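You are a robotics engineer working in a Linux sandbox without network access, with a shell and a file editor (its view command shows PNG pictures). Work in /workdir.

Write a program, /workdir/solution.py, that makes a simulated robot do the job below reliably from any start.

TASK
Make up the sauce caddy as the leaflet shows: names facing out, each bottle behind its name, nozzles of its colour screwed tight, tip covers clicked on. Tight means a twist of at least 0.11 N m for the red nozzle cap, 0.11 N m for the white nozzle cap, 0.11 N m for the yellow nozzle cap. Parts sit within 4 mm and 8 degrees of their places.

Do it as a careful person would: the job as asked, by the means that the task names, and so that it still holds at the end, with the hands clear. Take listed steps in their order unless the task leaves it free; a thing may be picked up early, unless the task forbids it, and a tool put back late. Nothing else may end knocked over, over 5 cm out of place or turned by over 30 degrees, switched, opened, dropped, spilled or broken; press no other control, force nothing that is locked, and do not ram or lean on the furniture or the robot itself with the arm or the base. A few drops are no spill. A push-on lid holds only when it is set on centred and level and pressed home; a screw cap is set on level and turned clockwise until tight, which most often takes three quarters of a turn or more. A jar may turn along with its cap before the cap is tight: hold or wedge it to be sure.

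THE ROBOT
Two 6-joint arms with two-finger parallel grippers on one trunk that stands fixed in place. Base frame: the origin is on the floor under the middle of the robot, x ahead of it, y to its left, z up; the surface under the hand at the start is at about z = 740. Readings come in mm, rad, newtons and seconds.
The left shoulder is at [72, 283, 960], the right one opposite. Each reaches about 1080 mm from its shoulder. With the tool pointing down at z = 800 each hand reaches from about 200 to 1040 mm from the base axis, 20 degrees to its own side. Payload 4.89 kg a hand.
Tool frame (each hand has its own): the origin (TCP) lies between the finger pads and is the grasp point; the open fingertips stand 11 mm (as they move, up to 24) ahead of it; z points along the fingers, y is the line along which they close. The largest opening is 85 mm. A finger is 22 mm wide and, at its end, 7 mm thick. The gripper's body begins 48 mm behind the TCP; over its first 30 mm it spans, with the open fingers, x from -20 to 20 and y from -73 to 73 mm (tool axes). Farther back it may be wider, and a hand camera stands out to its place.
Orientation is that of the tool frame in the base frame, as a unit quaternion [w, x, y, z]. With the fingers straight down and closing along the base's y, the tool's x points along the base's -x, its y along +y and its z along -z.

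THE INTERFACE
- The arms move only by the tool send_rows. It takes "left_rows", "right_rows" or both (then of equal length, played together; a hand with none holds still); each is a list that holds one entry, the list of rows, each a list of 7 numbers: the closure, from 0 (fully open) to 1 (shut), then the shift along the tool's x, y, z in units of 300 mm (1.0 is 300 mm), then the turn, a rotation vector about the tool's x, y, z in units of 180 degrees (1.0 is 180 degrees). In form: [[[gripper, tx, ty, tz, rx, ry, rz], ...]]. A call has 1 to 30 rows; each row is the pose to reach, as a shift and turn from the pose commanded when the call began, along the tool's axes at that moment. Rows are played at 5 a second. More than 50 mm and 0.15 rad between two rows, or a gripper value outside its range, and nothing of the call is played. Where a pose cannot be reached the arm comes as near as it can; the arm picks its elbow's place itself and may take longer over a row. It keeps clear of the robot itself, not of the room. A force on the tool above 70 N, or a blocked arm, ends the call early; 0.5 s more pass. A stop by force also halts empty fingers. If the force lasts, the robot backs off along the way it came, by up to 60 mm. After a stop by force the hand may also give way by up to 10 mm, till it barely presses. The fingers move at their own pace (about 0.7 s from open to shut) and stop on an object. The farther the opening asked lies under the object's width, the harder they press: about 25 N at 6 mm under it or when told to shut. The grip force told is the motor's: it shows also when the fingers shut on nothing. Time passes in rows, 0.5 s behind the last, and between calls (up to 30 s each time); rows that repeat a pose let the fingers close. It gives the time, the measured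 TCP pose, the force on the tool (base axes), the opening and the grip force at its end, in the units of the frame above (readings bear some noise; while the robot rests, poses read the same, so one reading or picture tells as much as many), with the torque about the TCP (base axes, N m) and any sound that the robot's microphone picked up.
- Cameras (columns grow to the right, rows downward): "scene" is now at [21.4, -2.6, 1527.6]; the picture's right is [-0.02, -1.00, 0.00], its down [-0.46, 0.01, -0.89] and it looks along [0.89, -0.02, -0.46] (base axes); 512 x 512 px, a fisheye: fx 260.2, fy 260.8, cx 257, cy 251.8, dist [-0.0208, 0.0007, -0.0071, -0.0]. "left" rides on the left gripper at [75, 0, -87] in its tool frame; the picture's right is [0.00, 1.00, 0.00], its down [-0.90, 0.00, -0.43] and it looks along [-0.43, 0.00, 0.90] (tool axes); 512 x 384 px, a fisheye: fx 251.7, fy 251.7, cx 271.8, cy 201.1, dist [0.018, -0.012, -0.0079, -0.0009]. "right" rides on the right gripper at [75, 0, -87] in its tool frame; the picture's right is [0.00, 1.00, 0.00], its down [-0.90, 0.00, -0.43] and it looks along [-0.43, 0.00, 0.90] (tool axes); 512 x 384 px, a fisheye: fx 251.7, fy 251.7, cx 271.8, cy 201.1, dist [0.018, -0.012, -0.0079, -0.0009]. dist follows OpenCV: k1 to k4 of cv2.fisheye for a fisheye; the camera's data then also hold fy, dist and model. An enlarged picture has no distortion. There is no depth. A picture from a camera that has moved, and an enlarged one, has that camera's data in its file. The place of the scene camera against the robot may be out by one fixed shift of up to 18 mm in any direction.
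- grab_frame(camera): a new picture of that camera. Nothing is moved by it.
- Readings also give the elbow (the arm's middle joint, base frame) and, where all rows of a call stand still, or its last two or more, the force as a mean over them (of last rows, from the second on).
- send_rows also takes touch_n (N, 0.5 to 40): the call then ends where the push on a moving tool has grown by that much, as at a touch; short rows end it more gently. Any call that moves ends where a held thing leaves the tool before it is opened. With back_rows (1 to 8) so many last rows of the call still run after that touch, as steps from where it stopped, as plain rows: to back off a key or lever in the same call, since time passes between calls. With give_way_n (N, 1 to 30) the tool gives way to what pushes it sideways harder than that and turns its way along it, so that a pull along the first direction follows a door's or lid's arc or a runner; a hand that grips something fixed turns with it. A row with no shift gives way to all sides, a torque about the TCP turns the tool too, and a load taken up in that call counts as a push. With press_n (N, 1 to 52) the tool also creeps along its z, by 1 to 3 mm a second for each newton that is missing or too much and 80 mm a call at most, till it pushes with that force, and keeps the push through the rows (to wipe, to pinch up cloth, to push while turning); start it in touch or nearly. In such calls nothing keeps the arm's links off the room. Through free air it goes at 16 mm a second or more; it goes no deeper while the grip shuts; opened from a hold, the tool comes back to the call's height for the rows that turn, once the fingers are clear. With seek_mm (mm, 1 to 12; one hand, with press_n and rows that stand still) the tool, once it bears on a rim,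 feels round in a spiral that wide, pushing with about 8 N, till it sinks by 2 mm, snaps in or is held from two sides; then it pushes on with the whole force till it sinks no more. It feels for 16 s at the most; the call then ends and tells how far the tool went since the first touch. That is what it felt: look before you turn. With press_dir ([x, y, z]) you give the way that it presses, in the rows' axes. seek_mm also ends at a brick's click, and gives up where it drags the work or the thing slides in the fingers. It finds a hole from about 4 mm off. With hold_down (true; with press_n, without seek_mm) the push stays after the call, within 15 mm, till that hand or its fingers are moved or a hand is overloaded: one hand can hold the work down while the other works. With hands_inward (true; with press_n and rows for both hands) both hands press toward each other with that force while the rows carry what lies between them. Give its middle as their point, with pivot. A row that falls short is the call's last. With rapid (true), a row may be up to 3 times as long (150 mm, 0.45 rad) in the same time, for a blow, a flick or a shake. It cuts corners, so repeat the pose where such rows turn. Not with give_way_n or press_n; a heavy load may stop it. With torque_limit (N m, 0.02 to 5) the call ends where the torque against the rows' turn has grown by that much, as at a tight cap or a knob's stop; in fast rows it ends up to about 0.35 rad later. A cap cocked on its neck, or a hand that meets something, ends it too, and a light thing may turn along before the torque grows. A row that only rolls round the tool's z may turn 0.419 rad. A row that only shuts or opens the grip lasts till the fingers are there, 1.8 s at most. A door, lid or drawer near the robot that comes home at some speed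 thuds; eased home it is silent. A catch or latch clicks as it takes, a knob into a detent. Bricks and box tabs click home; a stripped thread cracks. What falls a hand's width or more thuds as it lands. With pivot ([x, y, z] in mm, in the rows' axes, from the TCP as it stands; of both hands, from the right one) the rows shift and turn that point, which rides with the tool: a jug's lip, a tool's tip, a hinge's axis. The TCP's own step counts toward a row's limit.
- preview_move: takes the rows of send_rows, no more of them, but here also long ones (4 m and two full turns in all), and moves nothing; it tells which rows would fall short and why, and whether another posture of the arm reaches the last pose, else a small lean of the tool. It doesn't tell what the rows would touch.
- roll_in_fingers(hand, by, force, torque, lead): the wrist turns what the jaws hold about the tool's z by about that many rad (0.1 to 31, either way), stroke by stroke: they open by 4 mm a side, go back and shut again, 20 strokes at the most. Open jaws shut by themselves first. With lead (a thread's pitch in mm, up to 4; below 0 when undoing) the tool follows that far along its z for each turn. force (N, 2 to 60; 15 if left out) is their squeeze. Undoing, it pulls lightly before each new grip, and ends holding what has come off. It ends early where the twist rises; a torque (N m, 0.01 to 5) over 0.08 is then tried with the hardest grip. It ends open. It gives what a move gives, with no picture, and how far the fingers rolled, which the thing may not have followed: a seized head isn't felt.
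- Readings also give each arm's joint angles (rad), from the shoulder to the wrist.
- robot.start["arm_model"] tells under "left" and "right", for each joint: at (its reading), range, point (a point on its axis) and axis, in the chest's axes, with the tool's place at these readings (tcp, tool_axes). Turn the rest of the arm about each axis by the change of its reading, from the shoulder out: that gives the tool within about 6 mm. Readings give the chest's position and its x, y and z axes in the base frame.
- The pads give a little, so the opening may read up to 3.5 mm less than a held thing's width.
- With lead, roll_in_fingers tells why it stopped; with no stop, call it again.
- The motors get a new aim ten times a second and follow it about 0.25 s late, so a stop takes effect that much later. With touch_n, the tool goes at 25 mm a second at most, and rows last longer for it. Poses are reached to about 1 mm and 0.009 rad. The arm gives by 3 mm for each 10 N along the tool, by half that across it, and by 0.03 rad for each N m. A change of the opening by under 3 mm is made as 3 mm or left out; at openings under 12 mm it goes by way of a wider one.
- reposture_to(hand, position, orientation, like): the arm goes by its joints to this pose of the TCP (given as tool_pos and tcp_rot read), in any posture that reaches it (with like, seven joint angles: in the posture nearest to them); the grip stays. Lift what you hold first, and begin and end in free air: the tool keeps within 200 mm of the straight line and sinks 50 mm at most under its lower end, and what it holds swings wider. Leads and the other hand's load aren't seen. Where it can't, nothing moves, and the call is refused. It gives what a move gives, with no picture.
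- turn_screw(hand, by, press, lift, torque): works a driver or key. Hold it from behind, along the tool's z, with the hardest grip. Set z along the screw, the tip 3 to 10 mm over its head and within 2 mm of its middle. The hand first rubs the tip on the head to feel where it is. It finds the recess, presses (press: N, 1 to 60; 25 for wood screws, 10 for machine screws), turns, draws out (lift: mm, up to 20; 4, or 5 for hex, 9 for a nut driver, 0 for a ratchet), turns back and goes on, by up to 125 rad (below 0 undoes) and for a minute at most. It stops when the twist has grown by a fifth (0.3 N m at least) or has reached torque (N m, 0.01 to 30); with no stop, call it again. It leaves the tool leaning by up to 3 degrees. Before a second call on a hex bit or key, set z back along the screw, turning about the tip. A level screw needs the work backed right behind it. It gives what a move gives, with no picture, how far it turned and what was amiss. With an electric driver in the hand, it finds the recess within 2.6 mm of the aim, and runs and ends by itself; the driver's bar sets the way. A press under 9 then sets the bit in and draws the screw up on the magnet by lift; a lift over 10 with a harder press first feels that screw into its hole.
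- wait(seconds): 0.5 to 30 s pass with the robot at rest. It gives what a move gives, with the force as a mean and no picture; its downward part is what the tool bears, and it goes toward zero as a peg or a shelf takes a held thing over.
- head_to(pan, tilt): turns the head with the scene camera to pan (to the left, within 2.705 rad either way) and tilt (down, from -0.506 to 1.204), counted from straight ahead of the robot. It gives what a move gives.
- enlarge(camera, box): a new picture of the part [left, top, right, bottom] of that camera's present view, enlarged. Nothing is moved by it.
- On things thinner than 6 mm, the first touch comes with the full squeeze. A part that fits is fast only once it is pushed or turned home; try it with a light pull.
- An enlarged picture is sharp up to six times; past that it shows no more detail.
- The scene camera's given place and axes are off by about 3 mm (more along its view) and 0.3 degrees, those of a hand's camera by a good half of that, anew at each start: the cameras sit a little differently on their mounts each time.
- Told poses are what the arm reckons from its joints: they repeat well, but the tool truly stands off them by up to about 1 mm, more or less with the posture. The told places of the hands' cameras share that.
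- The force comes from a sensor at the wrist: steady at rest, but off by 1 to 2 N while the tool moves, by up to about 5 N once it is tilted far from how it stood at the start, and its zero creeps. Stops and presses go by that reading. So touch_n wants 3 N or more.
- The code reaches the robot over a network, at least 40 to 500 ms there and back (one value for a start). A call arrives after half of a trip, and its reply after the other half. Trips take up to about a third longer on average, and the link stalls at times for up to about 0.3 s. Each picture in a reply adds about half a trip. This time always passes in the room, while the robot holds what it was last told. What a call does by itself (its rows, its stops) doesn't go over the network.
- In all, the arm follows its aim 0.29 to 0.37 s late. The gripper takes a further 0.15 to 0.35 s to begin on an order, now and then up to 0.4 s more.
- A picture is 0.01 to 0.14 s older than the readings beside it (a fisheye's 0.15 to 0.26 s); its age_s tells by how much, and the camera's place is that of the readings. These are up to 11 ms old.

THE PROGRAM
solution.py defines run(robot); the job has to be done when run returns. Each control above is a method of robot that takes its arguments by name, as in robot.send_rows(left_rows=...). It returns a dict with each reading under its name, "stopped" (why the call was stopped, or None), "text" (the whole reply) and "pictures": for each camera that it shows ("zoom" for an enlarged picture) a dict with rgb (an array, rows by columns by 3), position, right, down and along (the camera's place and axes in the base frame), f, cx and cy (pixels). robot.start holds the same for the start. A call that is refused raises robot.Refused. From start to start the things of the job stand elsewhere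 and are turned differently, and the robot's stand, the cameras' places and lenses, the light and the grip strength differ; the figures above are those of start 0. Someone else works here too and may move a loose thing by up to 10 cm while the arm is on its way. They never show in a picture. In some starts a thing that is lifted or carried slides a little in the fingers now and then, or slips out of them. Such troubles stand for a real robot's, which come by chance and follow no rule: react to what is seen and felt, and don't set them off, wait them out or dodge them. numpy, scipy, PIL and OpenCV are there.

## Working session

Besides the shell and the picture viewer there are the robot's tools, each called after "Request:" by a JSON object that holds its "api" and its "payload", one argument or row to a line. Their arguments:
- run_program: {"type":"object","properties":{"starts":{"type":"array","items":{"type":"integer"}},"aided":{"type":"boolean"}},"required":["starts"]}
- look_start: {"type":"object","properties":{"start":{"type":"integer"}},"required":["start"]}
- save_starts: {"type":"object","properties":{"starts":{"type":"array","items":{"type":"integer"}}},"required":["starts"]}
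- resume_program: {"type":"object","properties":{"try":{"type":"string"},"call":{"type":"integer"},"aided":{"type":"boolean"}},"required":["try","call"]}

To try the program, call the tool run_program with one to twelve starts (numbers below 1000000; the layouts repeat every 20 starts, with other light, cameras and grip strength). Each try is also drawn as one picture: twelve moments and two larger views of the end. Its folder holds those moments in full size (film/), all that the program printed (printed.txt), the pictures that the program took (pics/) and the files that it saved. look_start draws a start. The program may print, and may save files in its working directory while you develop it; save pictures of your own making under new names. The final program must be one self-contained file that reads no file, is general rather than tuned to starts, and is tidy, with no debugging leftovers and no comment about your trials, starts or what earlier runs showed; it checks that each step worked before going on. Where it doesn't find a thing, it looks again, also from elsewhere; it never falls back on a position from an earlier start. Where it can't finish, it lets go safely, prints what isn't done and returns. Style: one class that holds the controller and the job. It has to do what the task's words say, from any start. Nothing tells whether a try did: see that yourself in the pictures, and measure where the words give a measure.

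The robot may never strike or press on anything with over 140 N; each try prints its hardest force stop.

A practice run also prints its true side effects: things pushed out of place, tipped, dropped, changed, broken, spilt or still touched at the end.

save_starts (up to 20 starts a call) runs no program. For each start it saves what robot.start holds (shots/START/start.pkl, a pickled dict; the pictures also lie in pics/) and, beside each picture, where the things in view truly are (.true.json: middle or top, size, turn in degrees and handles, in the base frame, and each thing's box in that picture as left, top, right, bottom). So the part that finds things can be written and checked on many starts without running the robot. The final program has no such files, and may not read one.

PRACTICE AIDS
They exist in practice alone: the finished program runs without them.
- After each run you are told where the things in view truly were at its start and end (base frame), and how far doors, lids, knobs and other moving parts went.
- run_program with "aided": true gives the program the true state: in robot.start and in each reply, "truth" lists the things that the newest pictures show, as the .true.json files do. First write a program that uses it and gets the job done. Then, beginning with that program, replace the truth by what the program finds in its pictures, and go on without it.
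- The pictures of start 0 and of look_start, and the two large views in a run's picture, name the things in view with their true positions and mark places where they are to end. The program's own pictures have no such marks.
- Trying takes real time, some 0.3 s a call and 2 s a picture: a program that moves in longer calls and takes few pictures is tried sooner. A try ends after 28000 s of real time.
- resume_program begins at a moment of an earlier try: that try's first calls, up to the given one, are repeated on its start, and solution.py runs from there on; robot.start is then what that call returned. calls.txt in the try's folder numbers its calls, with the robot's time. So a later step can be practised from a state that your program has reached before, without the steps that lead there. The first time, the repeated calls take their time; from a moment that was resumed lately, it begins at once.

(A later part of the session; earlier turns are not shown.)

```bash
cd /workdir && cat src/e_reach.py && sed -n 1,240p src/f_job.py
```

```text
# ------------------------------------------------------------------ reach and clearance
# Hands and loads are sets of balls (rows of x, y, z, radius). A stance is x, y, z, yaw, tilt of a tool.

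def shoulder_of(hand):
    return np.array([60.0, 420.0 if hand == "left" else -420.0, 960.0])


def posture(hand, tools):
    """For each tool pose: the strain of the arm (infinite out of reach) and the balls of wrist and forearm."""
    shoulder, along, closing = shoulder_of(hand), tools[:, :3, 2], tools[:, :3, 1]
    side = np.sign(shoulder[1])
    wrist = tools[:, :3, 3] - 242 * along
    away = wrist - shoulder
    swing = np.arctan2(away[:, 1], away[:, 0]) + side * np.arcsin(134 / np.maximum(norm(away[:, :2], axis=1), 135))
    outward = np.c_[np.cos(swing), np.sin(swing), 0 * swing]
    lateral = np.cross(UP, outward)
    link = np.cross(along, lateral)
    bend = norm(link, axis=1) + 1e-9
    link /= bend[:, None]
    roll = np.degrees(np.arctan2((closing * link).sum(1), (closing * np.cross(link, along)).sum(1)))
    knuckle = wrist - 100 * link
    fore = knuckle + 134 * side * lateral
    span = norm(fore - shoulder, axis=1)
    used = np.c_[np.abs(roll) / 167, np.abs(span - 505) / 300, (1 - bend) / 0.6]
    strain = np.where(used.max(1) < 1, 0.3 * used[:, 0] + (used ** 8).sum(1), np.inf)
    rise = np.arcsin((fore - shoulder)[:, 2] / span) + np.arccos(np.clip((span ** 2 + 26800) / (850 * span), -1, 1))
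    elbow = shoulder + 425 * (outward * np.cos(rise)[:, None] + UP * np.sin(rise)[:, None])
    centres = np.stack([wrist, knuckle] + [fore + share * (elbow - fore) for share in (0, 0.2, 0.4, 0.6)], 1)
    return strain, np.dstack([centres, np.full(centres.shape[:2], 60.0)])


def hand_balls(opening):
    inner, tip, wide = opening / 2, tip_ahead(opening), 42 + opening / 8
    balls = [(0, 0, -95, 42), (0, 0, -130, 42), (0, 0, -165, 44), (0, 0, -200, 48), (75, 0, -103, 31), (-42, 0, -98, 29),
             (-42, 0, -125, 29), (0, 0, -66, 22)]
    for s in (-1, 1):
        balls += [(x, s * (inner + 3.5), tip - z, 3.5) for x in (-7.5, 7.5) for z in (3.5, 11)]
        balls += [(x, s * (inner + 7), tip - z, 7) for x in (-4.5, 4.5) for z in (20, 30)]
        balls += [(x, s * (inner + 14), tip - 45, 13) for x in (-6, 6)]
        balls += [(0, s * (inner / 2 + wide / 2), tip - 64, 20), (0, s * wide, -70, 21)]
    return np.array(balls)


def load_balls(shape, pose):
    corners = np.vstack(shape["solids"])
    points = lattice(*[np.linspace(low, high, int((high - low) / 25) + 2) for low, high in zip(corners.min(0), corners.max(0))])
    return np.c_[apply(pose, points), np.zeros(len(points))]


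def carried(tools, balls):
    centres = np.einsum("nij,mj->nmi", tools[:, :3, :3], balls[:, :3]) + tools[:, None, :3, 3]
    return np.dstack([centres, np.broadcast_to(balls[:, 3], centres.shape[:2])])


def gap_to(balls, shape, pose):
    """For each set of balls the gap to a shape; gaps over 40 mm count as 40."""
    if "planes" not in shape:
        shape["planes"] = [np.unique(ConvexHull(solid).equations.round(3), axis=0) for solid in shape["solids"]]
    local, gaps = apply(inv(pose), balls[..., :3]), np.full(balls.shape[:2], 40.0)
    for solid, planes in zip(shape["solids"], shape["planes"]):
        boxed = norm(np.maximum(0, np.maximum(solid.min(0) - local, local - solid.max(0))), axis=2)
        near = boxed - balls[..., 3] < 40
        flat = (local[near] @ planes[:, :3].T + planes[:, 3]).max(1)
        gaps[near] = np.minimum(gaps[near], np.where(flat > 0, np.maximum(flat, boxed[near]), flat) - balls[near][:, 3])
    return gaps.min(1)


def gap_between(balls, others):
    apart = norm(balls[:, :, None, :3] - others[:, :3], axis=3)
    return (apart - balls[:, :, None, 3] - others[:, 3]).min((1, 2))


def stance_of(hand, tool):
    """The tool's stance, with the yaw unwrapped the way that the wrist can roll."""
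    away = tool[:2, 3] - 242 * tool[:2, 2] - shoulder_of(hand)[:2]
    facing = np.degrees(np.arctan2(away[1], away[0]) + np.sign(shoulder_of(hand)[1]) * 134 / norm(away))
    return np.r_[tool[:3, 3], facing + wrap(yaw_of(tool) - facing), tilt_of(tool)]


def eased(rows):
    """Shares of a move of that many full rows, starting and ending gently."""
    speeds = np.minimum(np.minimum(*[np.arange(1, int(rows) + 4)[::way] for way in (1, -1)]) / 3, 1)
    return np.cumsum(speeds) / speeds.sum() if rows > 0.4 else np.ones(1)


def leg(start, end):
    change = end - start
    rows = max(norm(change[:3]) / 40, norm(change[3:]) / 7)
    return np.array([tool_at(s[:3], s[3], s[4]) for s in start + np.outer(eased(rows), change)])


def routes(hand, start, goal, may_level):
    """Ways up, across and down between two stances, the lowest and straightest first."""
    def raised(stance, height, pull):
        inward = shoulder_of(hand)[:2] - stance[:2]
        pull = min(pull, max(0, norm(inward) - 600))
        return np.r_[stance[:2] + pull * inward / norm(inward), max(height, stance[2]), stance[3:]]

    choices = itertools.product(range(900, 1200, 35), (0, 40, 90, 160), (1, 0) if may_level else (1,))
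    for height, pull, tilted in sorted(choices, key=lambda c: c[0] + c[1] - 100 * c[2]):
        first, last = raised(start, height, pull), raised(goal, height, pull)
        middle = [] if tilted else [(first + last) / 2 * (1, 1, 1, 1, 0)]
        yield [start, first, *middle, last, goal]

# ------------------------------------------------------------------ the job

# How a kind of part is held: its width, the opening to come in with, the height of the straight way up from it,
# and the holds, each the tool's tilt and the place (x, z) of the fingertips in the part's frame, and a cost.
Grip = namedtuple("Grip", "width opening lift holds")
GRIPS = {
    "strip": Grip(4, 28, 45, [(0, 0, 42, 0), (15, 0, 45, 2), (-15, 0, 45, 2), (30, 0, 47, 4), (-30, 0, 47, 4)]),
    "bottle": Grip(50, 78, 70, [(0, 0, 85, 0), (10, 3, 85, 0.7), (20, 6, 86, 1.2), (30, 9, 87, 2)]),
    "cap": Grip(41.5, 64, 55, [(0, 0, 2.5, 0), (12, 0, 4.5, 1), (24, 2, 6.5, 2)]),
    "cover": Grip(14, 34, 35, [(0, 0, 2.5, 0), (15, 0, 5, 1), (30, 1, 7.5, 2), (45, -2, 1.7, 0.3), (60, 0.3, 3.3, 0),
                               (75, 2.9, 8.8, 0.2), (90, 5.8, 9.5, 0.5), (-75, -2.9, 8.8, 1), (-90, -5.8, 9.5, 1)])}
Grasp = namedtuple("Grasp", "cost hand hold tool")
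Load = namedtuple("Load", "name hold pose")

MOUNT = pose_at((75, 0, -87), 0, -25.5) @ pose_at(yaw=90)
PARKED = {"left": tool_at((450, 650, 1120)), "right": tool_at((450, -650, 1120))}
PARTS = [f"{colour} {kind}" for kind in ("bottle", "cap", "cover") for colour in COLOURS]
SLOT = pose_at((0, -42.5, LEDGE_HEIGHT))
CAP_SEAT, COVER_SEAT, HOLD_WAY = 128.5, 31.0, 150.0
TIGHT_NM = 0.25
X, Y = np.eye(3)[:2]


def kind_of(name):
    return name.split()[-1]


def shape_of(name):
    return SHAPES[kind_of(name)]


def middle_of(name):
    corners = np.vstack(shape_of(name)["solids"])
    return (corners.min(0) + corners.max(0)) / 2


class Trouble(Exception):
    """A step did not work. The things named have to be found anew before it is tried again."""

    def __init__(self, why, *lost):
        super().__init__(why)
        self.lost = lost


class CaddyMaker:
    def __init__(self, robot):
        self.robot, self.state = robot, robot.start
        self.closures = dict.fromkeys(HANDS, 0.0)
        self.mounts = dict.fromkeys(HANDS, MOUNT)
        self.loads = dict.fromkeys(HANDS)
        self.poses = {}
        self.mounted = set()
        self.holes = {}

    # -------------------------------------------------------------- moving

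    def tool(self, hand):
        w, *xyz = self.state[hand + "_tcp_rot"]
        tool = pose_at(self.state[hand + "_tool_pos"])
        tool[:3, :3] = Rotation.from_quat([*xyz, w]).as_matrix()
        return tool

    def width(self, hand):
        return self.state[hand + "_grip_width"]

    def send(self, hand, steps, **options):
        """Play one call of steps (shift and turn in the tool's axes); tells why it stopped, if it did."""
        rows = [[self.closures[hand], *(step[:3] / 300).tolist(), *(step[3:] / np.pi).tolist()] for step in steps]
        self.state = self.robot.send_rows(**{hand + "_rows": [rows]}, **options)
        note_reply(self, hand, options)  #D
        load = self.loads[hand]
        if load and self.width(hand) < GRIPS[kind_of(load.name)].width * 0.75 - 1:
            self.loads[hand] = None
            self.poses[load.name] = self.tool(hand) @ load.pose
            raise Trouble(f"the {load.name} slipped out of the fingers", load.name)
        return self.state["stopped"]

    def follow(self, hand, tools):
        """Go through the poses in free air."""
        for first in range(0, len(tools), 15):
            back = inv(self.tool(hand))
            if self.send(hand, [step_of(back @ tool) for tool in tools[first:first + 15]]):
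                raise Trouble(f"the {hand} arm was stopped on its way: {self.state['stopped']}")
        if norm(self.tool(hand)[:3, 3] - tools[-1][:3, 3]) > 8:
            raise Trouble(f"the {hand} arm fell short")

    def straight(self, hand, goal, pace=25.0, **options):
        step = step_of(inv(self.tool(hand)) @ goal)
        shares = eased(max(norm(step[:3]) / pace, norm(step[3:]) / 0.1))
        return self.send(hand, np.outer(np.r_[shares, 1], step), **options)

    def settle(self, hand, goal, pace=25.0):
        """Go straight to a pose nearby and trim away what the arm misses it by."""
        for _ in range(3):
            miss = step_of(inv(self.tool(hand)) @ goal)
            if norm(miss[:3]) < 0.25 and norm(miss[3:]) < 0.002:
                return
            if self.straight(hand, goal, pace) or norm(self.tool(hand)[:3, 3] - goal[:3, 3]) > 4:
                raise Trouble(f"the {hand} hand did not get to its place")

    def touch(self, hand, by, force, pace=4.0):
        """Shift the tool till it pushes with the force; tells whether it did."""
        return bool(self.straight(hand, shifted(self.tool(hand), by), max(pace, norm(by) / 25), touch_n=force))

    def rise(self, hand, height):
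        if self.straight(hand, shifted(self.tool(hand), height * UP), 15.0):
            raise Trouble(f"the {hand} hand was stopped going up")

    def set_opening(self, hand, opening):
        self.closures[hand] = float(1 - opening / 85)
        self.send(hand, np.zeros((2, 6)))

    def balls(self, hand, tools, opening, load=None):
        """Strain of the arm, and all that moves with it, at each of the tool poses."""
        riding = hand_balls(opening)
        if load:
            riding = np.vstack([riding, load_balls(shape_of(load.name), load.pose)])
        strain, arm = posture(hand, tools)
        return strain, np.concatenate([carried(tools, riding), arm], 1)

    def room(self, hand, tools, opening, load=None, but=(), others=None):
        """Strain, gap to the things (and to other balls) and height over the worktop at each of the tool poses."""
        strain, balls = self.balls(hand, tools, opening, load)
        gaps = [gap_to(balls, shape_of(name), pose) for name, pose in self.poses.items() if name not in but]
        gaps.append(np.minimum(40, 800 - (np.abs(balls[..., 1]) + balls[..., 3]).max(1)))
        if others is not None:
            gaps.append(gap_between(balls, others))
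        return strain, np.min(gaps, 0), (balls[..., 2] - balls[..., 3]).min(1) - TABLE

    def costs(self, hand, tools, opening, away, but=()):
        """How awkward it is to reach each of the tool poses and to go straight away from it by the given shift."""
        ways = np.stack([tools] * 4)
        ways[..., :3, 3] += np.array([0, 0.15, 0.45, 1])[:, None, None] * away
        strain, gaps, heights = self.room(hand, ways.reshape(-1, 4, 4), opening, but=but)
        costs = np.where((gaps > 0) & (heights > 0), strain + 4 * np.maximum(0, 1 - gaps / 15) ** 2, np.inf)
        return costs.reshape(4, -1).max(0)

    def travel(self, hand, goal, alone=True):
        """Go to the pose over the top of everything. Alone, the other hand is parked first."""
        other = HANDS[hand == HANDS[0]]
        if alone:
            self.park(other)
        start, end = stance_of(hand, self.tool(hand)), stance_of(hand, goal)
        others = self.balls(other, self.tool(other)[None], self.width(other), self.loads[other])[1][0]
        load, opening = self.loads[hand], self.width(hand)

        def free(way):
            legs = [leg(a, b) for a, b in zip(way, way[1:])]
            for k, tools in enumerate(legs):
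                strain, gaps, heights = self.room(hand, tools, opening, load, others=others)
                across = 0 < k < len(legs) - 1
                if np.isinf(strain[1:]).any() or gaps.min() < (12 if across else -1) or heights.min() < (150 if across else 2):
                    return False
            return True

        nearby = [[start, end]] if norm(end[:3] - start[:3]) < 70 else []
        ways = itertools.chain(nearby, routes(hand, start, end, not load or kind_of(load.name) == "cover"))
        way = next(filter(free, ways), None)
        if way is None:
            raise Trouble(f"the {hand} arm has no free way")
        for a, b in zip(way, way[1:]):
            if norm(b - a) > 0.5:
                self.follow(hand, leg(a, b))

    def park(self, hand):
        if norm(self.tool(hand)[:3, 3] - PARKED[hand][:3, 3]) > 20:
            load = self.loads[hand]
            tilt = tilt_of(self.tool(hand)) if load and kind_of(load.name) == "bottle" else 0
            self.travel(hand, tool_at(PARKED[hand][:3, 3], 0, tilt), alone=False)

    # -------------------------------------------------------------- looking

    def zoom(self, hand, point, radius):
        """An enlarged picture of the hand's camera that shows the ball of that radius round the point."""
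        lens, local = self.robot.start["pictures"][hand], apply(inv(self.tool(hand) @ MOUNT), point)
        aside = norm(local[:2]) + 1e-9
        centre = np.array([lens["cx"], lens["cy"]]) + lens["f"] * np.arctan2(aside, local[2]) * local[:2] / aside
        size = np.array(lens["rgb"].shape[1::-1])
        half = np.clip(lens["f"] * np.arctan(radius / norm(local)), 42, size[1] / 2)
        centre = np.clip(centre, half, size - half)
        return self.robot.enlarge(camera=hand, box=np.r_[centre - half, centre + half].tolist())["pictures"]["zoom"]

    def look(self, hand, point, radius):
        picture = self.zoom(hand, point, radius)
        tool = camera_of(picture) @ inv(MOUNT)
        tool[:3, 3] = self.tool(hand)[:3, 3]
        note_view(self, hand, tool @ self.mounts[hand])  #D
        return make_view(picture, tool @ self.mounts[hand])

    def calibrate(self, hand):
        self.set_opening(hand, 85)
        for yaw in (0, 40, -40):
            self.travel(hand, PARKED[hand] @ pose_at(yaw=yaw), alone=False)
            mount, match = calibrate(self.zoom(hand, self.tool(hand)[:3, 3], 59), MOUNT)
            note("calibrated", hand, mount[:3, 3], match)  #D
            if match > 0.7:
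                self.mounts[hand] = mount
                return

    def overview(self):
        """The whole worktop from the head, with the arms out of the way."""
        for hand in HANDS:
            self.park(hand)
        self.state = self.robot.head_to(pan=0.0, tilt=0.82)
        lens = self.robot.start["pictures"]["scene"]
        boxes = [[lens["cx"] + left, lens["cy"] - 85, lens["cx"] + left + 179, lens["cy"] + 94] for left in (-177, -2)]
        pictures = [self.robot.enlarge(camera="scene", box=box)["pictures"]["zoom"] for box in boxes]
        return join_views([make_view(picture, camera_of(picture)) for picture in pictures])

    def solids(self, but=()):
        """All that may hide something: the things and the fingers with what they hold."""
        found = [apply(pose, solid) for name, pose in self.poses.items() if name not in but for solid in shape_of(name)["solids"]]
        for hand, load in self.loads.items():
            found += [apply(self.tool(hand), solid) for solid in finger_solids(self.width(hand))]
            if load and load.name not in but:
                found += [apply(self.tool(hand) @ load.pose, solid) for solid in shape_of(load.name)["solids"]]
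        return found

    def view_from_above(self, point, distance, radius, slant=0, but=()):
        """Bring a hand's camera over the point, with a free line of sight, and look."""
        choices = []
        for hand in HANDS:
            load = self.loads[hand]
            tilts = [tilt_of(self.tool(hand))] if load else (-12, 0, 12, 24, 36)
            stances = list(itertools.product(range(-120, 121, 20), tilts))
            tools = np.array([tool_at(point, yaw, tilt) @ pose_at((-20, 0, -distance)) for yaw, tilt in stances])
            strain, gaps, heights = self.room(hand, tools, self.width(hand), load)
            eyes = (tools @ MOUNT)[:, None, :3, 3]
            sight = point + (eyes - point) * np.linspace(0.05, 0.7, 14)[:, None]
            sight = np.dstack([sight, np.zeros(sight.shape[:2])])
            clear = np.min([gap_to(sight, shape_of(name), pose) for name, pose in self.poses.items() if name not in but]
                           + [np.full(len(tools), 40)], 0)
            costs = strain + np.abs(np.array(stances)[:, 1] - slant) / 40 + 2 * np.clip(1 - clear / 15, 0, 1)
            costs += 3 * bool(load) + norm(tools[:, :3, 3] - self.tool(hand)[:3, 3], axis=1) / 1500
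            choices += [(cost, hand, tool) for cost, tool, free in zip(costs, tools, (gaps > 20) & (heights > 50)) if free]
        cost, hand, tool = min(choices, key=lambda choice: choice[0], default=(np.inf, None, None))
        if np.isinf(cost):
            return None
        if not self.loads[hand] and self.width(hand) < 80:
```

```bash
cd /workdir && sed -n 241,470p src/f_job.py
```

```text
            self.set_opening(hand, 85)
        self.travel(hand, tool)
        return self.look(hand, point, radius)

    def fit(self, views, name, pose, search=0.0, spread=3.0):
        """Refit the pose of a thing that rests on something level; gives it with the share of matching edges."""
        shape, centre = shape_of(name), apply(pose, middle_of(name))
        turns = [] if " " in name and lean_of(pose) < 45 else [spread * UP * (3 if " " in name else 0.5)]
        freedoms = freedoms_of(pose, [spread * X, spread * Y, 0.3 * UP], turns, centre)
        blockers = self.solids(but=[name, "rest"])
        if search:
            pose, _ = align(views[-1], shape, pose, freedoms, search, blockers)
        return refine(views, shape, pose, freedoms, blockers)

    def remember(self, name, pose):
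        """Note a thing's pose, and with it the poses of what belongs to it."""
        if name == "caddy" and self.mounted:
            for part in self.mounted:
                self.poses[part] = pose @ inv(self.poses[name]) @ self.poses[part]
        if name == "strip" and name not in self.mounted:
            self.poses["rest"] = shifted(pose, -STRIP_ON_REST * UP)
        self.poses[name] = pose

    def inspect(self, name, point):
        """Look for a thing round the point with a hand's camera, and measure its pose; tells whether it is there."""
        kind = kind_of(name)
        distance, radius, slant = {"caddy": (190, 190, 0), "strip": (170, 170, 30), "bottle": (170, 130, 5)}.get(kind, (110, 75, 0))
        but = [name, "rest"] if kind == "strip" else [name]
        view = self.view_from_above(point, distance, radius, slant, but)
        if view is None:
            return False
        pose, score = detect(view, name, self.solids(but), lambda spots: norm((spots - point)[..., :2], axis=-1) < radius)
        if score < 0.35:
            note("inspect", name, "not seen", score)  #D
            return False
        flips = [pose]
        if kind == "caddy":
            flips.append(pose @ pose_at(yaw=180))
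        if kind == "cover":
            centre = apply(pose, middle_of(name))[:2]
            flips = [pose_at((*centre, TABLE))] + [
                pose_at((*centre, TABLE + COVER_RADIUS), yaw, 90) @ pose_at(-middle_of(name)) for yaw in range(0, 360, 30)]
        fits = [self.fit([view], name, flip, search=8) for flip in flips]
        pose, match = max(fits, key=lambda fit: fit[1])
        note_pose(self, "inspect", name, pose, score, np.sort([f[1] for f in fits])[::-1][:4])  #D
        if match < 0.5:
            return False
        self.remember(name, pose)
        if kind == "strip":
            self.read_names(view, pose)
        return True

    def read_names(self, view, pose):
        """Which hole of the caddy belongs to which colour: the strip's labels have the sauces' colours."""
        labels = [silhouette(view, [apply(pose, label)]) for label in LABELS["solids"]]
        order = max(itertools.permutations(COLOURS),
                    key=lambda order: sum(tints(view)[colour][label].sum() for colour, label in zip(order, labels)))
        self.holes = {colour: (k - 1) * HOLE_PITCH for k, colour in enumerate(order)}

    def locate(self, name, overview=None):
        """Find a thing: where it was last seen, from the head, and last by sweeping the worktop with the hands."""
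        last = apply(self.poses[name], middle_of(name)) if name in self.poses else None
        height = TABLE + middle_of(name)[2]
        if last is not None and self.inspect(name, np.r_[last[:2], height]):
            return
        if name != "caddy":
            self.poses.pop(name, None)
        around = last if last is not None else self.poses.get("caddy", pose_at((700, 0, 0)))[:3, 3]
        spots = sorted(lattice((540, 840), (-450, -150, 150, 450), (TABLE,)), key=lambda spot: norm((spot - around)[:2]))
        views = itertools.chain([overview or self.overview()], (self.view_from_above(spot, 260, 290) for spot in spots))
        for view in filter(None, views):
            pose, score = detect(view, name, self.solids(but=[name, "rest"] if name == "strip" else [name]))
            if score > 0.35 and self.inspect(name, apply(pose, middle_of(name))):
                return
        raise Trouble(f"the {name} is nowhere to be seen", name)

    def survey(self):
        for hand in HANDS:
            self.follow(hand, leg(stance_of(hand, self.tool(hand)), stance_of(hand, PARKED[hand])))
        for hand in HANDS:
            self.calibrate(hand)
        view = self.overview()
        for name in ["strip", "leaflet", "caddy"] + PARTS:
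            pose, score = detect(view, name, self.solids())
            note_pose(self, "overview", name, pose, score)  #D
            if score > 0.35:
                self.remember(name, pose)
        rough = dict(self.poses)
        for name in sorted(["strip", "caddy"] + PARTS, key=lambda name: -rough.get(name, pose_at((0, -900, 0)))[1, 3]):
            self.locate(name, view)
        if "leaflet" in rough:
            errors = [apply(self.poses[name], middle_of(name)) - apply(rough[name], middle_of(name)) for name in rough if name != "leaflet"]
            self.poses["leaflet"] = shifted(rough["leaflet"], np.median(errors, 0))

    # -------------------------------------------------------------- handling

    def grasps(self, name, pose, lift=None, holds=None):
        """The best way for each hand and hold to have the part at that pose in the fingers."""
        kind, best = kind_of(name), {}
        grip = GRIPS[kind]
        for k, (tilt, x, z, extra) in enumerate(grip.holds):
            hold = tool_at((x, 0, z), 0, tilt) @ pose_at((0, 0, -tip_ahead(grip.width)))
            turns = [turn for turn in range(0, 360, 180 if kind == "strip" else 10)
                     if abs((pose @ pose_at(yaw=turn))[2, 1]) < 0.1 or lean_of(pose) < 45]
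            tools = np.array([pose @ pose_at(yaw=turn) @ hold for turn in turns])
            for hand in HANDS:
                costs = self.costs(hand, tools, grip.opening, (lift or grip.lift) * UP, but=[name]) + extra
                for cost, turn, tool in zip(costs, turns, tools):
                    key = hand, (k, turn if kind == "strip" else 0)
                    if cost < best.get(key, [np.inf])[0]:
                        best[key] = Grasp(cost, *key, tool)
        return list(best.values())

    @staticmethod
    def pair(picks, places):
        """The cheapest grasp among the picks that one of the places goes with, and what both cost."""
        pairs = [(pick.cost + place.cost, pick) for pick in picks for place in places if pick[1:3] == place[1:3]]
        return min(pairs, key=lambda pair: pair[0], default=(np.inf, None))

    def free_poses(self, name):
        """Poses in which the part may rest at free spots amid the things, the handiest first."""
        amid = cv2.convexHull(np.float32([pose[:2, 3] for pose in self.poses.values()]))
        spots = np.array([spot for spot in lattice(range(450, 900, 35), range(-420, 421, 35), (TABLE,))
                          if cv2.pointPolygonTest(amid, tuple(spot[:2]), True) > 10])
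        probes = np.c_[spots + 10 * UP, np.full(len(spots), 45)][:, None]
        gaps = np.min([gap_to(probes, shape_of(other), pose) for other, pose in self.poses.items() if other != name], 0)
        stances = [np.eye(4)] + [pose_at((0, 0, COVER_RADIUS), yaw, 90) for yaw in (90, -90) if kind_of(name) == "cover"]
        order = np.argsort(norm(spots[:, :2] - (620, 0), axis=1) / 12 - gaps)
        return [shifted(stance, spot) for spot in spots[order][gaps[order] > 0][:10] for stance in stances]

    def pick(self, name, grasp):
        hand, grip, pose = grasp.hand, GRIPS[kind_of(name)], self.poses[name]
        hold, centre = inv(pose) @ grasp.tool, apply(pose, middle_of(name))
        self.set_opening(hand, 85)
        self.travel(hand, shifted(grasp.tool, grip.lift * UP))
        view = self.look(hand, centre, 18 + norm(middle_of(name) - np.vstack(shape_of(name)["solids"]), axis=1).max())
        pose, match = self.fit([view], name, pose, search=6, spread=1.5)
        note_pose(self, "pick", name, pose, match)  #D
        if match < 0.55:
            raise Trouble(f"the {name} is not where it was", name)
        self.remember(name, pose)
        self.set_opening(hand, grip.opening)
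        self.settle(hand, shifted(pose @ hold, 12 * UP), 15.0)
        if self.touch(hand, -12 * UP, 6) and self.tool(hand)[2, 3] > (pose @ hold)[2, 3] + 2.5:
            raise Trouble(f"the fingers met something over the {name}", name)
        self.set_opening(hand, 0)
        if abs(self.width(hand) - grip.width) > 3.5:
            raise Trouble(f"the fingers missed the {name}", name)
        self.loads[hand] = Load(name, grasp.hold, inv(self.tool(hand)) @ self.poses.pop(name))
        self.rise(hand, grip.lift)

    def release(self, hand):
        """Let go of the load where it is, and go up from it."""
        load, self.loads[hand] = self.loads[hand], None
        grip = GRIPS[kind_of(load.name)]
        self.remember(load.name, self.tool(hand) @ load.pose)
        self.set_opening(hand, grip.opening)
        self.rise(hand, grip.lift)

    def held_pose(self, hand):
        return self.tool(hand) @ self.loads[hand].pose

    def tool_for(self, hand, goal):
        """The tool pose that brings the load to the goal; a round part may end up turned about its axis."""
        part = self.held_pose(hand)
        if self.loads[hand].name != "strip":
            turn = Rotation.align_vectors([goal[:3, 2]], [part[:3, 2]])[0].as_matrix()
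            goal = np.block([[turn @ part[:3, :3], goal[:3, 3:]], [goal[3]]])
        return goal @ inv(self.loads[hand].pose)

    def refit_load(self, hand, view):
        """Measure how the load sits in the fingers now."""
        load, tool = self.loads[hand], self.tool(hand)
        x, y, z = tool[:3, :3].T
        pads = tool[:3, 3] + (tip_ahead(self.width(hand)) - 8) * z
        freedoms = freedoms_of(tool @ load.pose, [2 * x, z, 0.5 * y], [2 * y, 0.3 * x, 0.5 * z], pads)
        blockers = self.solids(but=[load.name, *self.poses])
        pose, match = refine([view], shape_of(load.name), tool @ load.pose, freedoms, blockers, (14, 9, 6, 4, 3, 2.5))
        note("in hand", load.name, "moved", step_of(load.pose @ inv(inv(tool) @ pose))[:3], np.degrees(step_of(load.pose @ inv(inv(tool) @ pose))[3:]), match)  #D
        if match > 0.5:
            self.loads[hand] = load._replace(pose=inv(tool) @ pose)

    def put_down(self, hand, pose, place):
        self.travel(hand, shifted(place.tool, 30 * UP))
        self.settle(hand, shifted(self.tool_for(hand, pose), 10 * UP))
        self.touch(hand, -16 * UP, 4)
        self.release(hand)

    def holder_of(self, name):
        return next((hand for hand, load in self.loads.items() if load and load.name == name), None)

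    def fetch(self, name, places):
        """Have the part in the fingers in a way that one of the places goes with, regrasping it if need be."""
        for _ in range(4):
            hand = self.holder_of(name)
            if hand:
                suits = [place for place in places if place[1:3] == (hand, self.loads[hand].hold)]
                if suits:
                    return min(suits, key=lambda place: place.cost)
                self.lay_aside(hand)
            picks = self.grasps(name, self.poses[name])
            cost, pick = self.pair(picks, places)
            note("fetch", name, cost, pick and (pick.hand, pick.hold, stance_of(pick.hand, pick.tool)))  #D
            for pose in self.free_poses(name) if cost > 5 and name != "strip" else ():
                halts = self.grasps(name, pose)
                (first, start), (second, _) = self.pair(picks, halts), self.pair(halts, places)
                if first + second + 1 < cost:
                    note("relay", name, first, second, pose[:3, 3], start.hand, start.hold)  #D
                    self.pick(name, start)
                    self.put_down(start.hand, pose, self.pair(halts, [start])[1])
                    break
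            else:
                if pick is None:
                    raise Trouble(f"no hand can take the {name} to its place")
                self.pick(name, pick)
        raise Trouble(f"the {name} could not be taken in a way that suits its place")

    def lay_aside(self, hand):
        """Put the load back on the worktop, or the strip back in its rest."""
        load = self.loads[hand]
        for pose in [shifted(self.poses["rest"], STRIP_ON_REST * UP)] if load.name == "strip" else self.free_poses(load.name):
            for place in self.grasps(load.name, pose):
                if place[1:3] == (hand, load.hold):
                    return self.put_down(hand, pose, place)
        raise Trouble(f"there is no place to put the {load.name} down")
```

```bash
cd /workdir && cat src/g_steps.py dev/dbg.py dev/mock.py dev/rl.py dev/vt.py dev/sv.py
```

```text
    # -------------------------------------------------------------- the leaflet's steps

    def refit_caddy(self, view):
        pose, match = self.fit([view], "caddy", self.poses["caddy"], search=5, spread=1.5)
        note_pose(self, "refit", "caddy", pose, match)  #D
        if match < 0.5:
            raise Trouble("the caddy is not where it was", "caddy")
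        self.remember("caddy", pose)

    def mount(self, hand):
        self.mounted.add(self.loads[hand].name)
        self.release(hand)

    def slide_in_strip(self):
        place = self.fetch("strip", self.grasps("strip", self.poses["caddy"] @ SLOT, lift=55))
        hand = place.hand
        self.travel(hand, shifted(place.tool, 52 * UP))
        view = self.look(hand, apply(self.poses["caddy"] @ SLOT, (0, 10, 40)), 150)
        self.refit_caddy(view)
        self.refit_load(hand, view)
        slot = self.poses["caddy"] @ SLOT
        self.settle(hand, self.tool_for(hand, slot @ pose_at((0, -3, 46))), 10.0)
        self.settle(hand, self.tool_for(hand, slot @ pose_at((0, -3, 35))), 10.0)
        note_close(self, hand)  #D
        self.straight(hand, self.tool_for(hand, slot @ pose_at((0, 1, 35))), 2.0)
        self.touch(hand, -39 * UP, 8)
        note("strip down", (inv(slot) @ self.held_pose(hand))[:3, 3])  #D
        note_close(self, hand)  #D
        self.mount(hand)

    def stand_bottle(self, colour):
        name, hole = f"{colour} bottle", pose_at((self.holes[colour], 0, HOLE_FLOOR))
        place = self.fetch(name, self.grasps(name, self.poses["caddy"] @ hole))
        hand = place.hand
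        self.travel(hand, shifted(place.tool, 64 * UP))
        view = self.look(hand, apply(self.poses["caddy"] @ hole, (0, 0, 75)), 105)
        self.refit_load(hand, view)
        self.refit_caddy(view)
        goal = self.poses["caddy"] @ hole
        self.settle(hand, self.tool_for(hand, shifted(goal, 45 * UP)), 10.0)
        self.touch(hand, -51 * UP, 5)
        note("bottle down", (inv(goal) @ self.held_pose(hand))[:3, 3])  #D
        if self.held_pose(hand)[2, 3] > goal[2, 3] + 12:
            self.rise(hand, goal[2, 3] + 64 - self.held_pose(hand)[2, 3])
            raise Trouble(f"the {name} caught on the rim of its hole")
        self.mount(hand)
        self.poses[name] = goal

    def plan_twisting(self, hand, bottle):
        """How the other hand holds the bottle, and the range of yaw that this leaves the hand on the cap."""
        other, foot = HANDS[hand == HANDS[0]], self.poses[bottle][:3, 3]
        place = foot + (CAP_SEAT + 2.5 + tip_ahead(GRIPS["cap"].width)) * UP
        away = place[:2] - shoulder_of(hand)[:2]
        yaws = np.degrees(np.arctan2(away[1], away[0])) + np.arange(180, -181, -10)
        tools = np.array([tool_at(place, yaw) for yaw in yaws])
        costs = self.costs(hand, tools, 54, 45 * UP, but=[bottle])
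        balls = self.balls(hand, tools, 54)[1]
        holds = np.array([tool_at(foot + height * UP, yaw, tilt) @ pose_at((0, 0, -8))
                          for height in (76, 92) for tilt in (55, 65, 75) for yaw in range(0, 360, 6)])
        strains = self.costs(other, holds, 60, -HOLD_WAY * holds[:, :3, 2], but=[bottle])
        best = np.inf, None, None
        for k in np.argsort(strains)[:60]:
            free = np.isfinite(costs) & (gap_between(balls, self.balls(other, holds[k:k + 1], 60)[1][0]) > 4)
            run = max((list(run) for ok, run in itertools.groupby(range(len(yaws)), free.__getitem__) if ok), key=len, default=[])
            if len(run) > 6 and strains[k] + costs[run].min() + 30 / len(run) < best[0]:
                best = strains[k] + costs[run].min() + 30 / len(run), holds[k], tools[run]
        return best

    def hold_bottle(self, hand, name, tool):
        self.set_opening(hand, 60)
        self.travel(hand, tool @ pose_at((0, 0, -HOLD_WAY)), alone=False)
        self.settle(hand, tool @ pose_at((0, 0, -50)))
        view = self.look(hand, apply(self.poses[name], (0, 0, 85)), 60)
        pose, match = self.fit([view], name, self.poses[name], search=4, spread=1.0)
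        note_pose(self, "hold", name, pose, match)  #D
        aside = (pose - self.poses[name])[:3, 3] @ tool[:3, 1]
        self.settle(hand, tool @ pose_at((0, aside, -25)), 10.0)
        if self.touch(hand, 25 * tool[:3, 2], 6):
            raise Trouble(f"the fingers met something beside the {name}", "caddy")
        self.set_opening(hand, 0)
        if abs(self.width(hand) - GRIPS["bottle"].width) > 3.5:
            raise Trouble(f"the fingers missed the {name}", "caddy")

    def screw_on_cap(self, colour):
        name, bottle = f"{colour} cap", f"{colour} bottle"
        plans = {hand: self.plan_twisting(hand, bottle) for hand in HANDS}
        note("plans", {h: (p[0], p[1] is not None and (stance_of(HANDS[h == HANDS[0]], p[1]), len(p[2]))) for h, p in plans.items()})  #D
        place = self.fetch(name, [Grasp(cost, hand, (0, 0), sweep[0]) for hand, (cost, _, sweep) in plans.items() if cost < np.inf])
        hand, other = place.hand, HANDS[place.hand == HANDS[0]]
        _, hold, sweep = plans[hand]
        self.travel(hand, shifted(place.tool, 42 * UP))
        self.hold_bottle(other, bottle, hold)
        view = self.look(hand, apply(self.poses[bottle], (0, 0, 145)), 60)
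        self.refit_load(hand, view)
        pose, match = self.fit([view], bottle, self.poses[bottle], search=4, spread=1.5)
        note_pose(self, "neck", bottle, pose, match)  #D
        self.settle(hand, self.tool_for(hand, pose @ pose_at((0, 0, BOTTLE_HEIGHT + 3))), 10.0)
        self.touch(hand, -20 * UP, 4, pace=3.0)
        note("cap on", (inv(pose) @ self.held_pose(hand))[:3, 3])  #D
        stroke = np.radians(10 * (len(sweep) - 1))
        turned = 0.0
        while turned < 17:
            start, rows = self.tool(hand), int(stroke / 0.3) + 1
            stopped = self.send(hand, np.outer(np.minimum(np.arange(1, rows + 3), rows) / rows, (0, 0, 0, 0, 0, stroke)),
                                press_n=6, torque_limit=TIGHT_NM)
            turn = (yaw_of(start) - yaw_of(self.tool(hand)) + 10) % 360 - 10
            turned += np.radians(turn)
            note("stroke", turn, (inv(pose) @ self.held_pose(hand))[:3, 3])  #D
            if stopped:
                break
            gripping = self.tool(hand)
            load, self.loads[hand] = self.loads[hand], None
            self.set_opening(hand, 54)
            back = np.outer(np.arange(1, int(stroke / 0.4) + 2) / (int(stroke / 0.4) + 1), (0, 0, 0, 0, 0, -np.radians(turn)))
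            self.send(hand, back)
            self.settle(hand, gripping @ pose_at((0, 0, 0), -turn))
            self.set_opening(hand, 0)
            self.loads[hand] = load
        self.state = self.robot.wait(seconds=1.0)
        note_reply(self, hand, {"press_n": 0})  #D
        note_tight(self, hand, other, colour)  #D
        self.mount(hand)
        note_reply(self, hand, {"press_n": 0})  #D
        self.poses[name] = self.poses[bottle] @ pose_at((0, 0, CAP_SEAT))
        self.set_opening(other, 60)
        self.straight(other, self.tool(other) @ pose_at((0, 0, -HOLD_WAY)))

    def click_on_cover(self, colour):
        name, cap = f"{colour} cover", f"{colour} cap"
        place = self.fetch(name, self.grasps(name, self.poses[cap] @ pose_at((0, 0, COVER_SEAT))))
        hand = place.hand
        self.travel(hand, shifted(place.tool, 30 * UP))
        view = self.look(hand, apply(self.poses[cap], (0, 0, 40)), 48)
        self.refit_load(hand, view)
        pose, match = self.fit([view], cap, self.poses[cap], search=4, spread=1.0)
        note_pose(self, "nozzle", cap, pose, match)  #D
        self.settle(hand, self.tool_for(hand, pose @ pose_at((0, 0, CAP_HEIGHT + 3))), 10.0)
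        note_close(self, hand)  #D
        self.touch(hand, -24 * UP, 5, pace=2.0)
        note("cover on", (inv(pose) @ self.held_pose(hand))[:3, 3])  #D
        for push in (8, 12, 16, 20):
            self.send(hand, np.zeros((5, 6)), press_n=push, press_dir=(-self.tool(hand)[2, :3]).tolist())
            note("cover pressed", (inv(pose) @ self.held_pose(hand))[:3, 3])  #D
        note_close(self, hand)  #D
        self.mount(hand)

    # -------------------------------------------------------------- the whole job

    def persist(self, step, *arguments):
        lost = ()
        for attempts_left in (3, 2, 1, 0):
            try:
                for name in lost:
                    self.locate(name)
                return step(*arguments)
            except Trouble as trouble:
                print(f"Trouble: {trouble}.")
                if not attempts_left:
                    raise
                lost = trouble.lost

    def work(self):
        self.persist(self.survey)
        self.persist(self.slide_in_strip)
        for step in (self.stand_bottle, self.screw_on_cap, self.click_on_cover):
            for colour in self.holes:
                self.persist(step, colour)
        for hand in HANDS:
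            self.park(hand)


def run(robot):
    CaddyMaker(robot).work()

# ---- debug wrapper
import pickle as _pk, traceback as _tb
np.set_printoptions(precision=2,suppress=True,linewidth=200)
_G={'n':0,'T':{},'log':[],'views':[]}
def _f(a):
    if isinstance(a,(float,np.floating)): return '%.2f'%a
    return str(a).replace('np.float64','')
def note(*a): print('#%d'%_G['n'],*map(_f,a))
def _short(n): return {'sauce caddy':'caddy','name strip':'strip','drying rest':'rest'}.get(n) or n.replace(' sauce','').replace(' nozzle','').replace(' tip','')
def _tpose(t):
    c=np.array(t['centre'],float); k=_short(t['name']).split()[-1]
    if k=='cover' and t['tilt']>45: return pose_at(c,t['yaw'],90)@pose_at((0,0,-9.5))
    return pose_at(c-[0,0,t['size'][2]/2],t['yaw'])@pose_at((0,{'caddy':5,'leaflet':-96.5}.get(k,0),0))
def note_pose(s,tag,name,pose,*a):
    if pose is None: return note(tag,name,'NONE')
    m=middle_of(name); e=''
    if name in _G['T']:
        P=_tpose(_G['T'][name]); e='err %s'%(apply(pose,m)-apply(P,m)).round(1)
        if ' ' not in name or lean_of(P)>45: e+=' dyaw %.1f'%wrap(yaw_of(pose)-yaw_of(P))
        if abs(lean_of(P)-lean_of(pose))>30: e+=' WRONGLEAN'
    note(tag,name,apply(pose,m).round(1),'yaw %.1f lean %.0f'%(yaw_of(pose),lean_of(pose)),*a,e)
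def note_reply(s,h,opt):
    r=s.state; extra=[l[:200] for l in r['text'].split('\n') if not l.startswith(('left_','right_','chest','head','time_s')) and 'joints allow' not in l]
    if opt or extra or r['stopped']: note('  ',h,{k:v for k,v in opt.items() if k!='press_dir'},r[h+'_tool_pos'],'F',r[h+'_contact_force'],'T',r[h+'_ft_torque'],'w',r[h+'_grip_width'],*extra)
def note_view(s,h,C): _G['views'].append(dict(n=_G['n'],hand=h,camera=C,tool=s.tool(h),width=s.width(h),poses=dict(s.poses),loads={k:(tuple(v) if v else None) for k,v in s.loads.items()},truth=dict(_G['T']),tools={k:(s.tool(k),s.width(k)) for k in HANDS}))
def note_close(s,h):
    if globals().get('CLOSE'):
        p=s.robot.grab_frame(camera='scene')['pictures']['scene']; l=apply(inv(camera_of(p)),apply(s.held_pose(h),middle_of(s.loads[h].name))); th=np.arctan2(norm(l[:2]),l[2]); u,v=np.array([p['cx'],p['cy']])+p['f']*th*l[:2]/norm(l[:2])
        s.robot.enlarge(camera='scene',box=[float(u-42),float(v-42),float(u+42),float(v+42)]); s.robot.grab_frame(camera=h)
def note_tight(s,h,o,c):
    T=_G['T']
    if c+' cap' in T: note('  truth cap',T[c+' cap']['centre'],T[c+' cap']['yaw'],'bottle',T[c+' bottle']['yaw'],'holder F',s.state[o+'_contact_force'],s.state[o+'_ft_torque'])
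class _Log:
    def __init__(s,r):
        s._r=r; s.start=r.start; s.Refused=r.Refused; s._add('start',{},r.start)
    def _add(s,n,k,r):
        o=dict(r); o['pictures']={c:{k:v for k,v in p.items() if k!='rgb'} for c,p in r.get('pictures',{}).items()}
        _G['log'].append((n,k,o))
        for t in r.get('truth') or []: _G['T'][_short(t['name'])]=t
    def __getattr__(s,n):
        f=getattr(s._r,n)
        def g(**k):
            _G['n']+=1
            r=f(**k); s._add(n,k,r); return r
        return g
_run=run
def run(robot):
    try: _run(_Log(robot))
    except Exception: print(_tb.format_exc()[-900:])
    finally: _pk.dump((_G['log'],_G['views']),open('log.pkl','wb'))
import sys,glob,time,pickle; sys.path.insert(0,'/workdir/dev')
import numpy as np
np.set_printoptions(precision=0,suppress=True,linewidth=200)
src=''.join(open(f).read() for f in sorted(glob.glob('/workdir/src/[a-g]_*.py')))
exec(compile(src,'/tmp/all.py','exec')); open('/tmp/all.py','w').write(src)
import sv
V='-v' in sys.argv
LOG=[]
def note(*a):
    if V and a[0] in('fetch','relay','plans'): print('   ',*a)
    if a[0]=='relay': LOG.append('relay '+a[1])
    if a[0]=='fetch' and 7<a[2]<np.inf: LOG.append('cost %s %.0f'%(a[1],a[2]))
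def _no(*a): pass
note_pose=note_reply=note_view=note_close=note_tight=_no
class R:
    start={}
    def wait(s,**k): return {'stopped':None}
class M(CaddyMaker):
    def __init__(s,T):
        super().__init__(R()); s.t={h:PARKED[h].copy() for h in HANDS}; s.w={h:85. for h in HANDS}; s.T=T; s.calls=0; s.rows=0; s.state={'stopped':None}; s.turn=0
    def tool(s,h): return s.t[h].copy()
    def width(s,h): return s.w[h]
    def send(s,h,steps,**o):
        s.calls+=1; s.rows+=len(steps)+3; assert 1<=len(steps)<=30,len(steps)
        P=[np.eye(4)]+[nudge(x) for x in steps]
        for a,b in zip(P,P[1:]):
            d=step_of(inv(a)@b); assert norm(d[:3])<=50 and (norm(d[3:])<=.15 or norm(d[:5])<1e-6 and abs(d[5])<.419),d
        st,_=posture(h,np.array([s.t[h]@p for p in P[1:]]))
        if np.isinf(st).any(): LOG.append('OUT:'+sys._getframe(2).f_code.co_name)
        s.t[h]=s.t[h]@P[-1]
        if 'torque_limit' in o:
            s.turn+=sum(step_of(inv(a)@b)[5] for a,b in zip(P,P[1:]))
            if s.turn>12.5: s.turn=0; return 'torque'
    def touch(s,h,by,force,pace=4.):
        if s.loads[h]: by=by*(1-5/norm(by))
        s.straight(h,shifted(s.tool(h),by),max(pace,norm(by)/25)); return bool(s.loads[h])
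    def set_opening(s,h,o):
        s.calls+=1
        if o==0:
            tip=apply(s.t[h],(0,0,15)); c=dict(s.poses); 
            n=min((n for n in c if kind_of(n) in GRIPS),key=lambda n:norm(apply(c[n],(0,0,{'strip':45,'bottle':90}.get(kind_of(n),8)))-tip))
            o=GRIPS[kind_of(n)].width
            if sys._getframe(1).f_code.co_name not in('pick','hold_bottle'): o=41.5
        s.w[h]=o
    def look(s,*a): return None
    def fit(s,v,n,p,**k): return p,1.
    def refit_load(s,*a): pass
    def locate(s,n,*a):
        kind=kind_of(n); d,r,sl={"caddy": (190, 190, 0), "strip": (170, 170, 30), "bottle": (170, 130, 5)}.get(kind, (110, 75, 0))
        t=dict(s.t); s.view_from_above(apply(s.poses[n],middle_of(n)),d,r,sl,[n])
        if all(np.allclose(t[h],s.t[h]) for h in HANDS): LOG.append('NOVIEW '+n)
    def survey(s):
        for n,p in s.T.items(): s.remember(n,p)
        s.holes=dict(red=-72,white=0,yellow=72)
        for n in sorted(['strip','caddy']+PARTS,key=lambda n:-s.poses[n][1,3]): s.locate(n)
def layout(i):
    d,T=sv.truth(i); T={sv.short(n):sv.tpose(t) for n,t in T.items()}
    if 'leaflet' not in T:
        v=join_views([make_view(p,camera_of(p)) for p in sv.tiles(d)]); P,_=detect(v,'leaflet'); S,_=detect(v,'strip'); T['leaflet']=shifted(P,(T['strip']-S)[:3,3])
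    return T
import os
if not os.path.exists('/workdir/dev/layouts.pkl'): pickle.dump([layout(i) for i in range(20)],open('/workdir/dev/layouts.pkl','wb'))
LAY=pickle.load(open('/workdir/dev/layouts.pkl','rb'))
def go(tag,T):
    LOG.clear(); m=M(T); t0=time.time()
    try: m.work(); r='ok'
    except Trouble as e: r='FAIL'
    print(tag,r,m.calls,'calls %ds cpu %ds'%(m.rows/5,time.time()-t0),*sorted(set(LOG)),sep=' | ',flush=True)
if __name__=='__main__':
    for i in [int(a) for a in sys.argv[1:] if a!='-v']: go(i,LAY[i])
from vt import *
def runlog(d):
    L,V=pickle.load(open(d+'/log.pkl','rb'))
    fs=[f for f in sorted(glob.glob(d+'/pics/*.png'),key=lambda f:int(f.split('/')[-1].split('_')[0])) if not f.split('/')[-1].startswith('000')]
    ns=[i for i,(n,k,r) in enumerate(L) if i and r['pictures']]
    fs=fs[-len(ns):]
    F=dict(zip(ns,fs))
    for v in V: v['file']=F[v['n']]
    return L,{v['n']:v for v in V},F
def view(v): return make_view(load(v['file']),v['camera'])
import sys,glob,pickle; sys.path.insert(0,'/workdir/dev')
import numpy as np
from tools import load,save
np.set_printoptions(precision=2,suppress=True,linewidth=170)
for _f in sorted(glob.glob('/workdir/src/[a-f]_*.py')): exec(compile(open(_f).read(),_f,'exec'))
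NOM=pose_at((75,0,-87),0,-25.5)@pose_at(yaw=90)
def draw(view,items,gain=1.2):
    im=np.clip(view['rgb']*gain,0,255).astype(np.uint8).copy()
    for it in items:
        for u,v in contour(view,*it)[1]: im[int(round(v)),int(round(u))]=(0,255,255)
    return im
from vt import *
import json
def truth(s):
    d='runs/00%d_start%d'%(5 if s<10 else 6,s)
    L=pickle.load(open(d+'/log.pkl','rb')); T={}
    for c in ['scene','left','right']:
        for t in json.load(open(f'shots/{s}/pics/000_{c}.true.json'))['things']: T[t['name']]=t
    for n,k,r in L:
        for t in r.get('truth') or []: T[t['name']]=t
    return d,T
def short(n): return {'sauce caddy':'caddy','name strip':'strip','drying rest':'rest'}.get(n) or n.replace(' sauce','').replace(' nozzle','').replace(' tip','')
def tpose(t):
    n=short(t['name']); c=np.array(t['centre'],float); k=n.split()[-1]; h=t['size'][2]
    if k=='cover' and t['tilt']>45: return pose_at(c,t['yaw'],90)@pose_at((0,0,-9.5))
    P=pose_at(c-[0,0,h/2],t['yaw'])
    return P@pose_at((0,{'caddy':5,'leaflet':-96.5}.get(k,0),0))
def tiles(d): return [load(d+'/pics/00%d_zoom'%i) for i in (6,7)]
```

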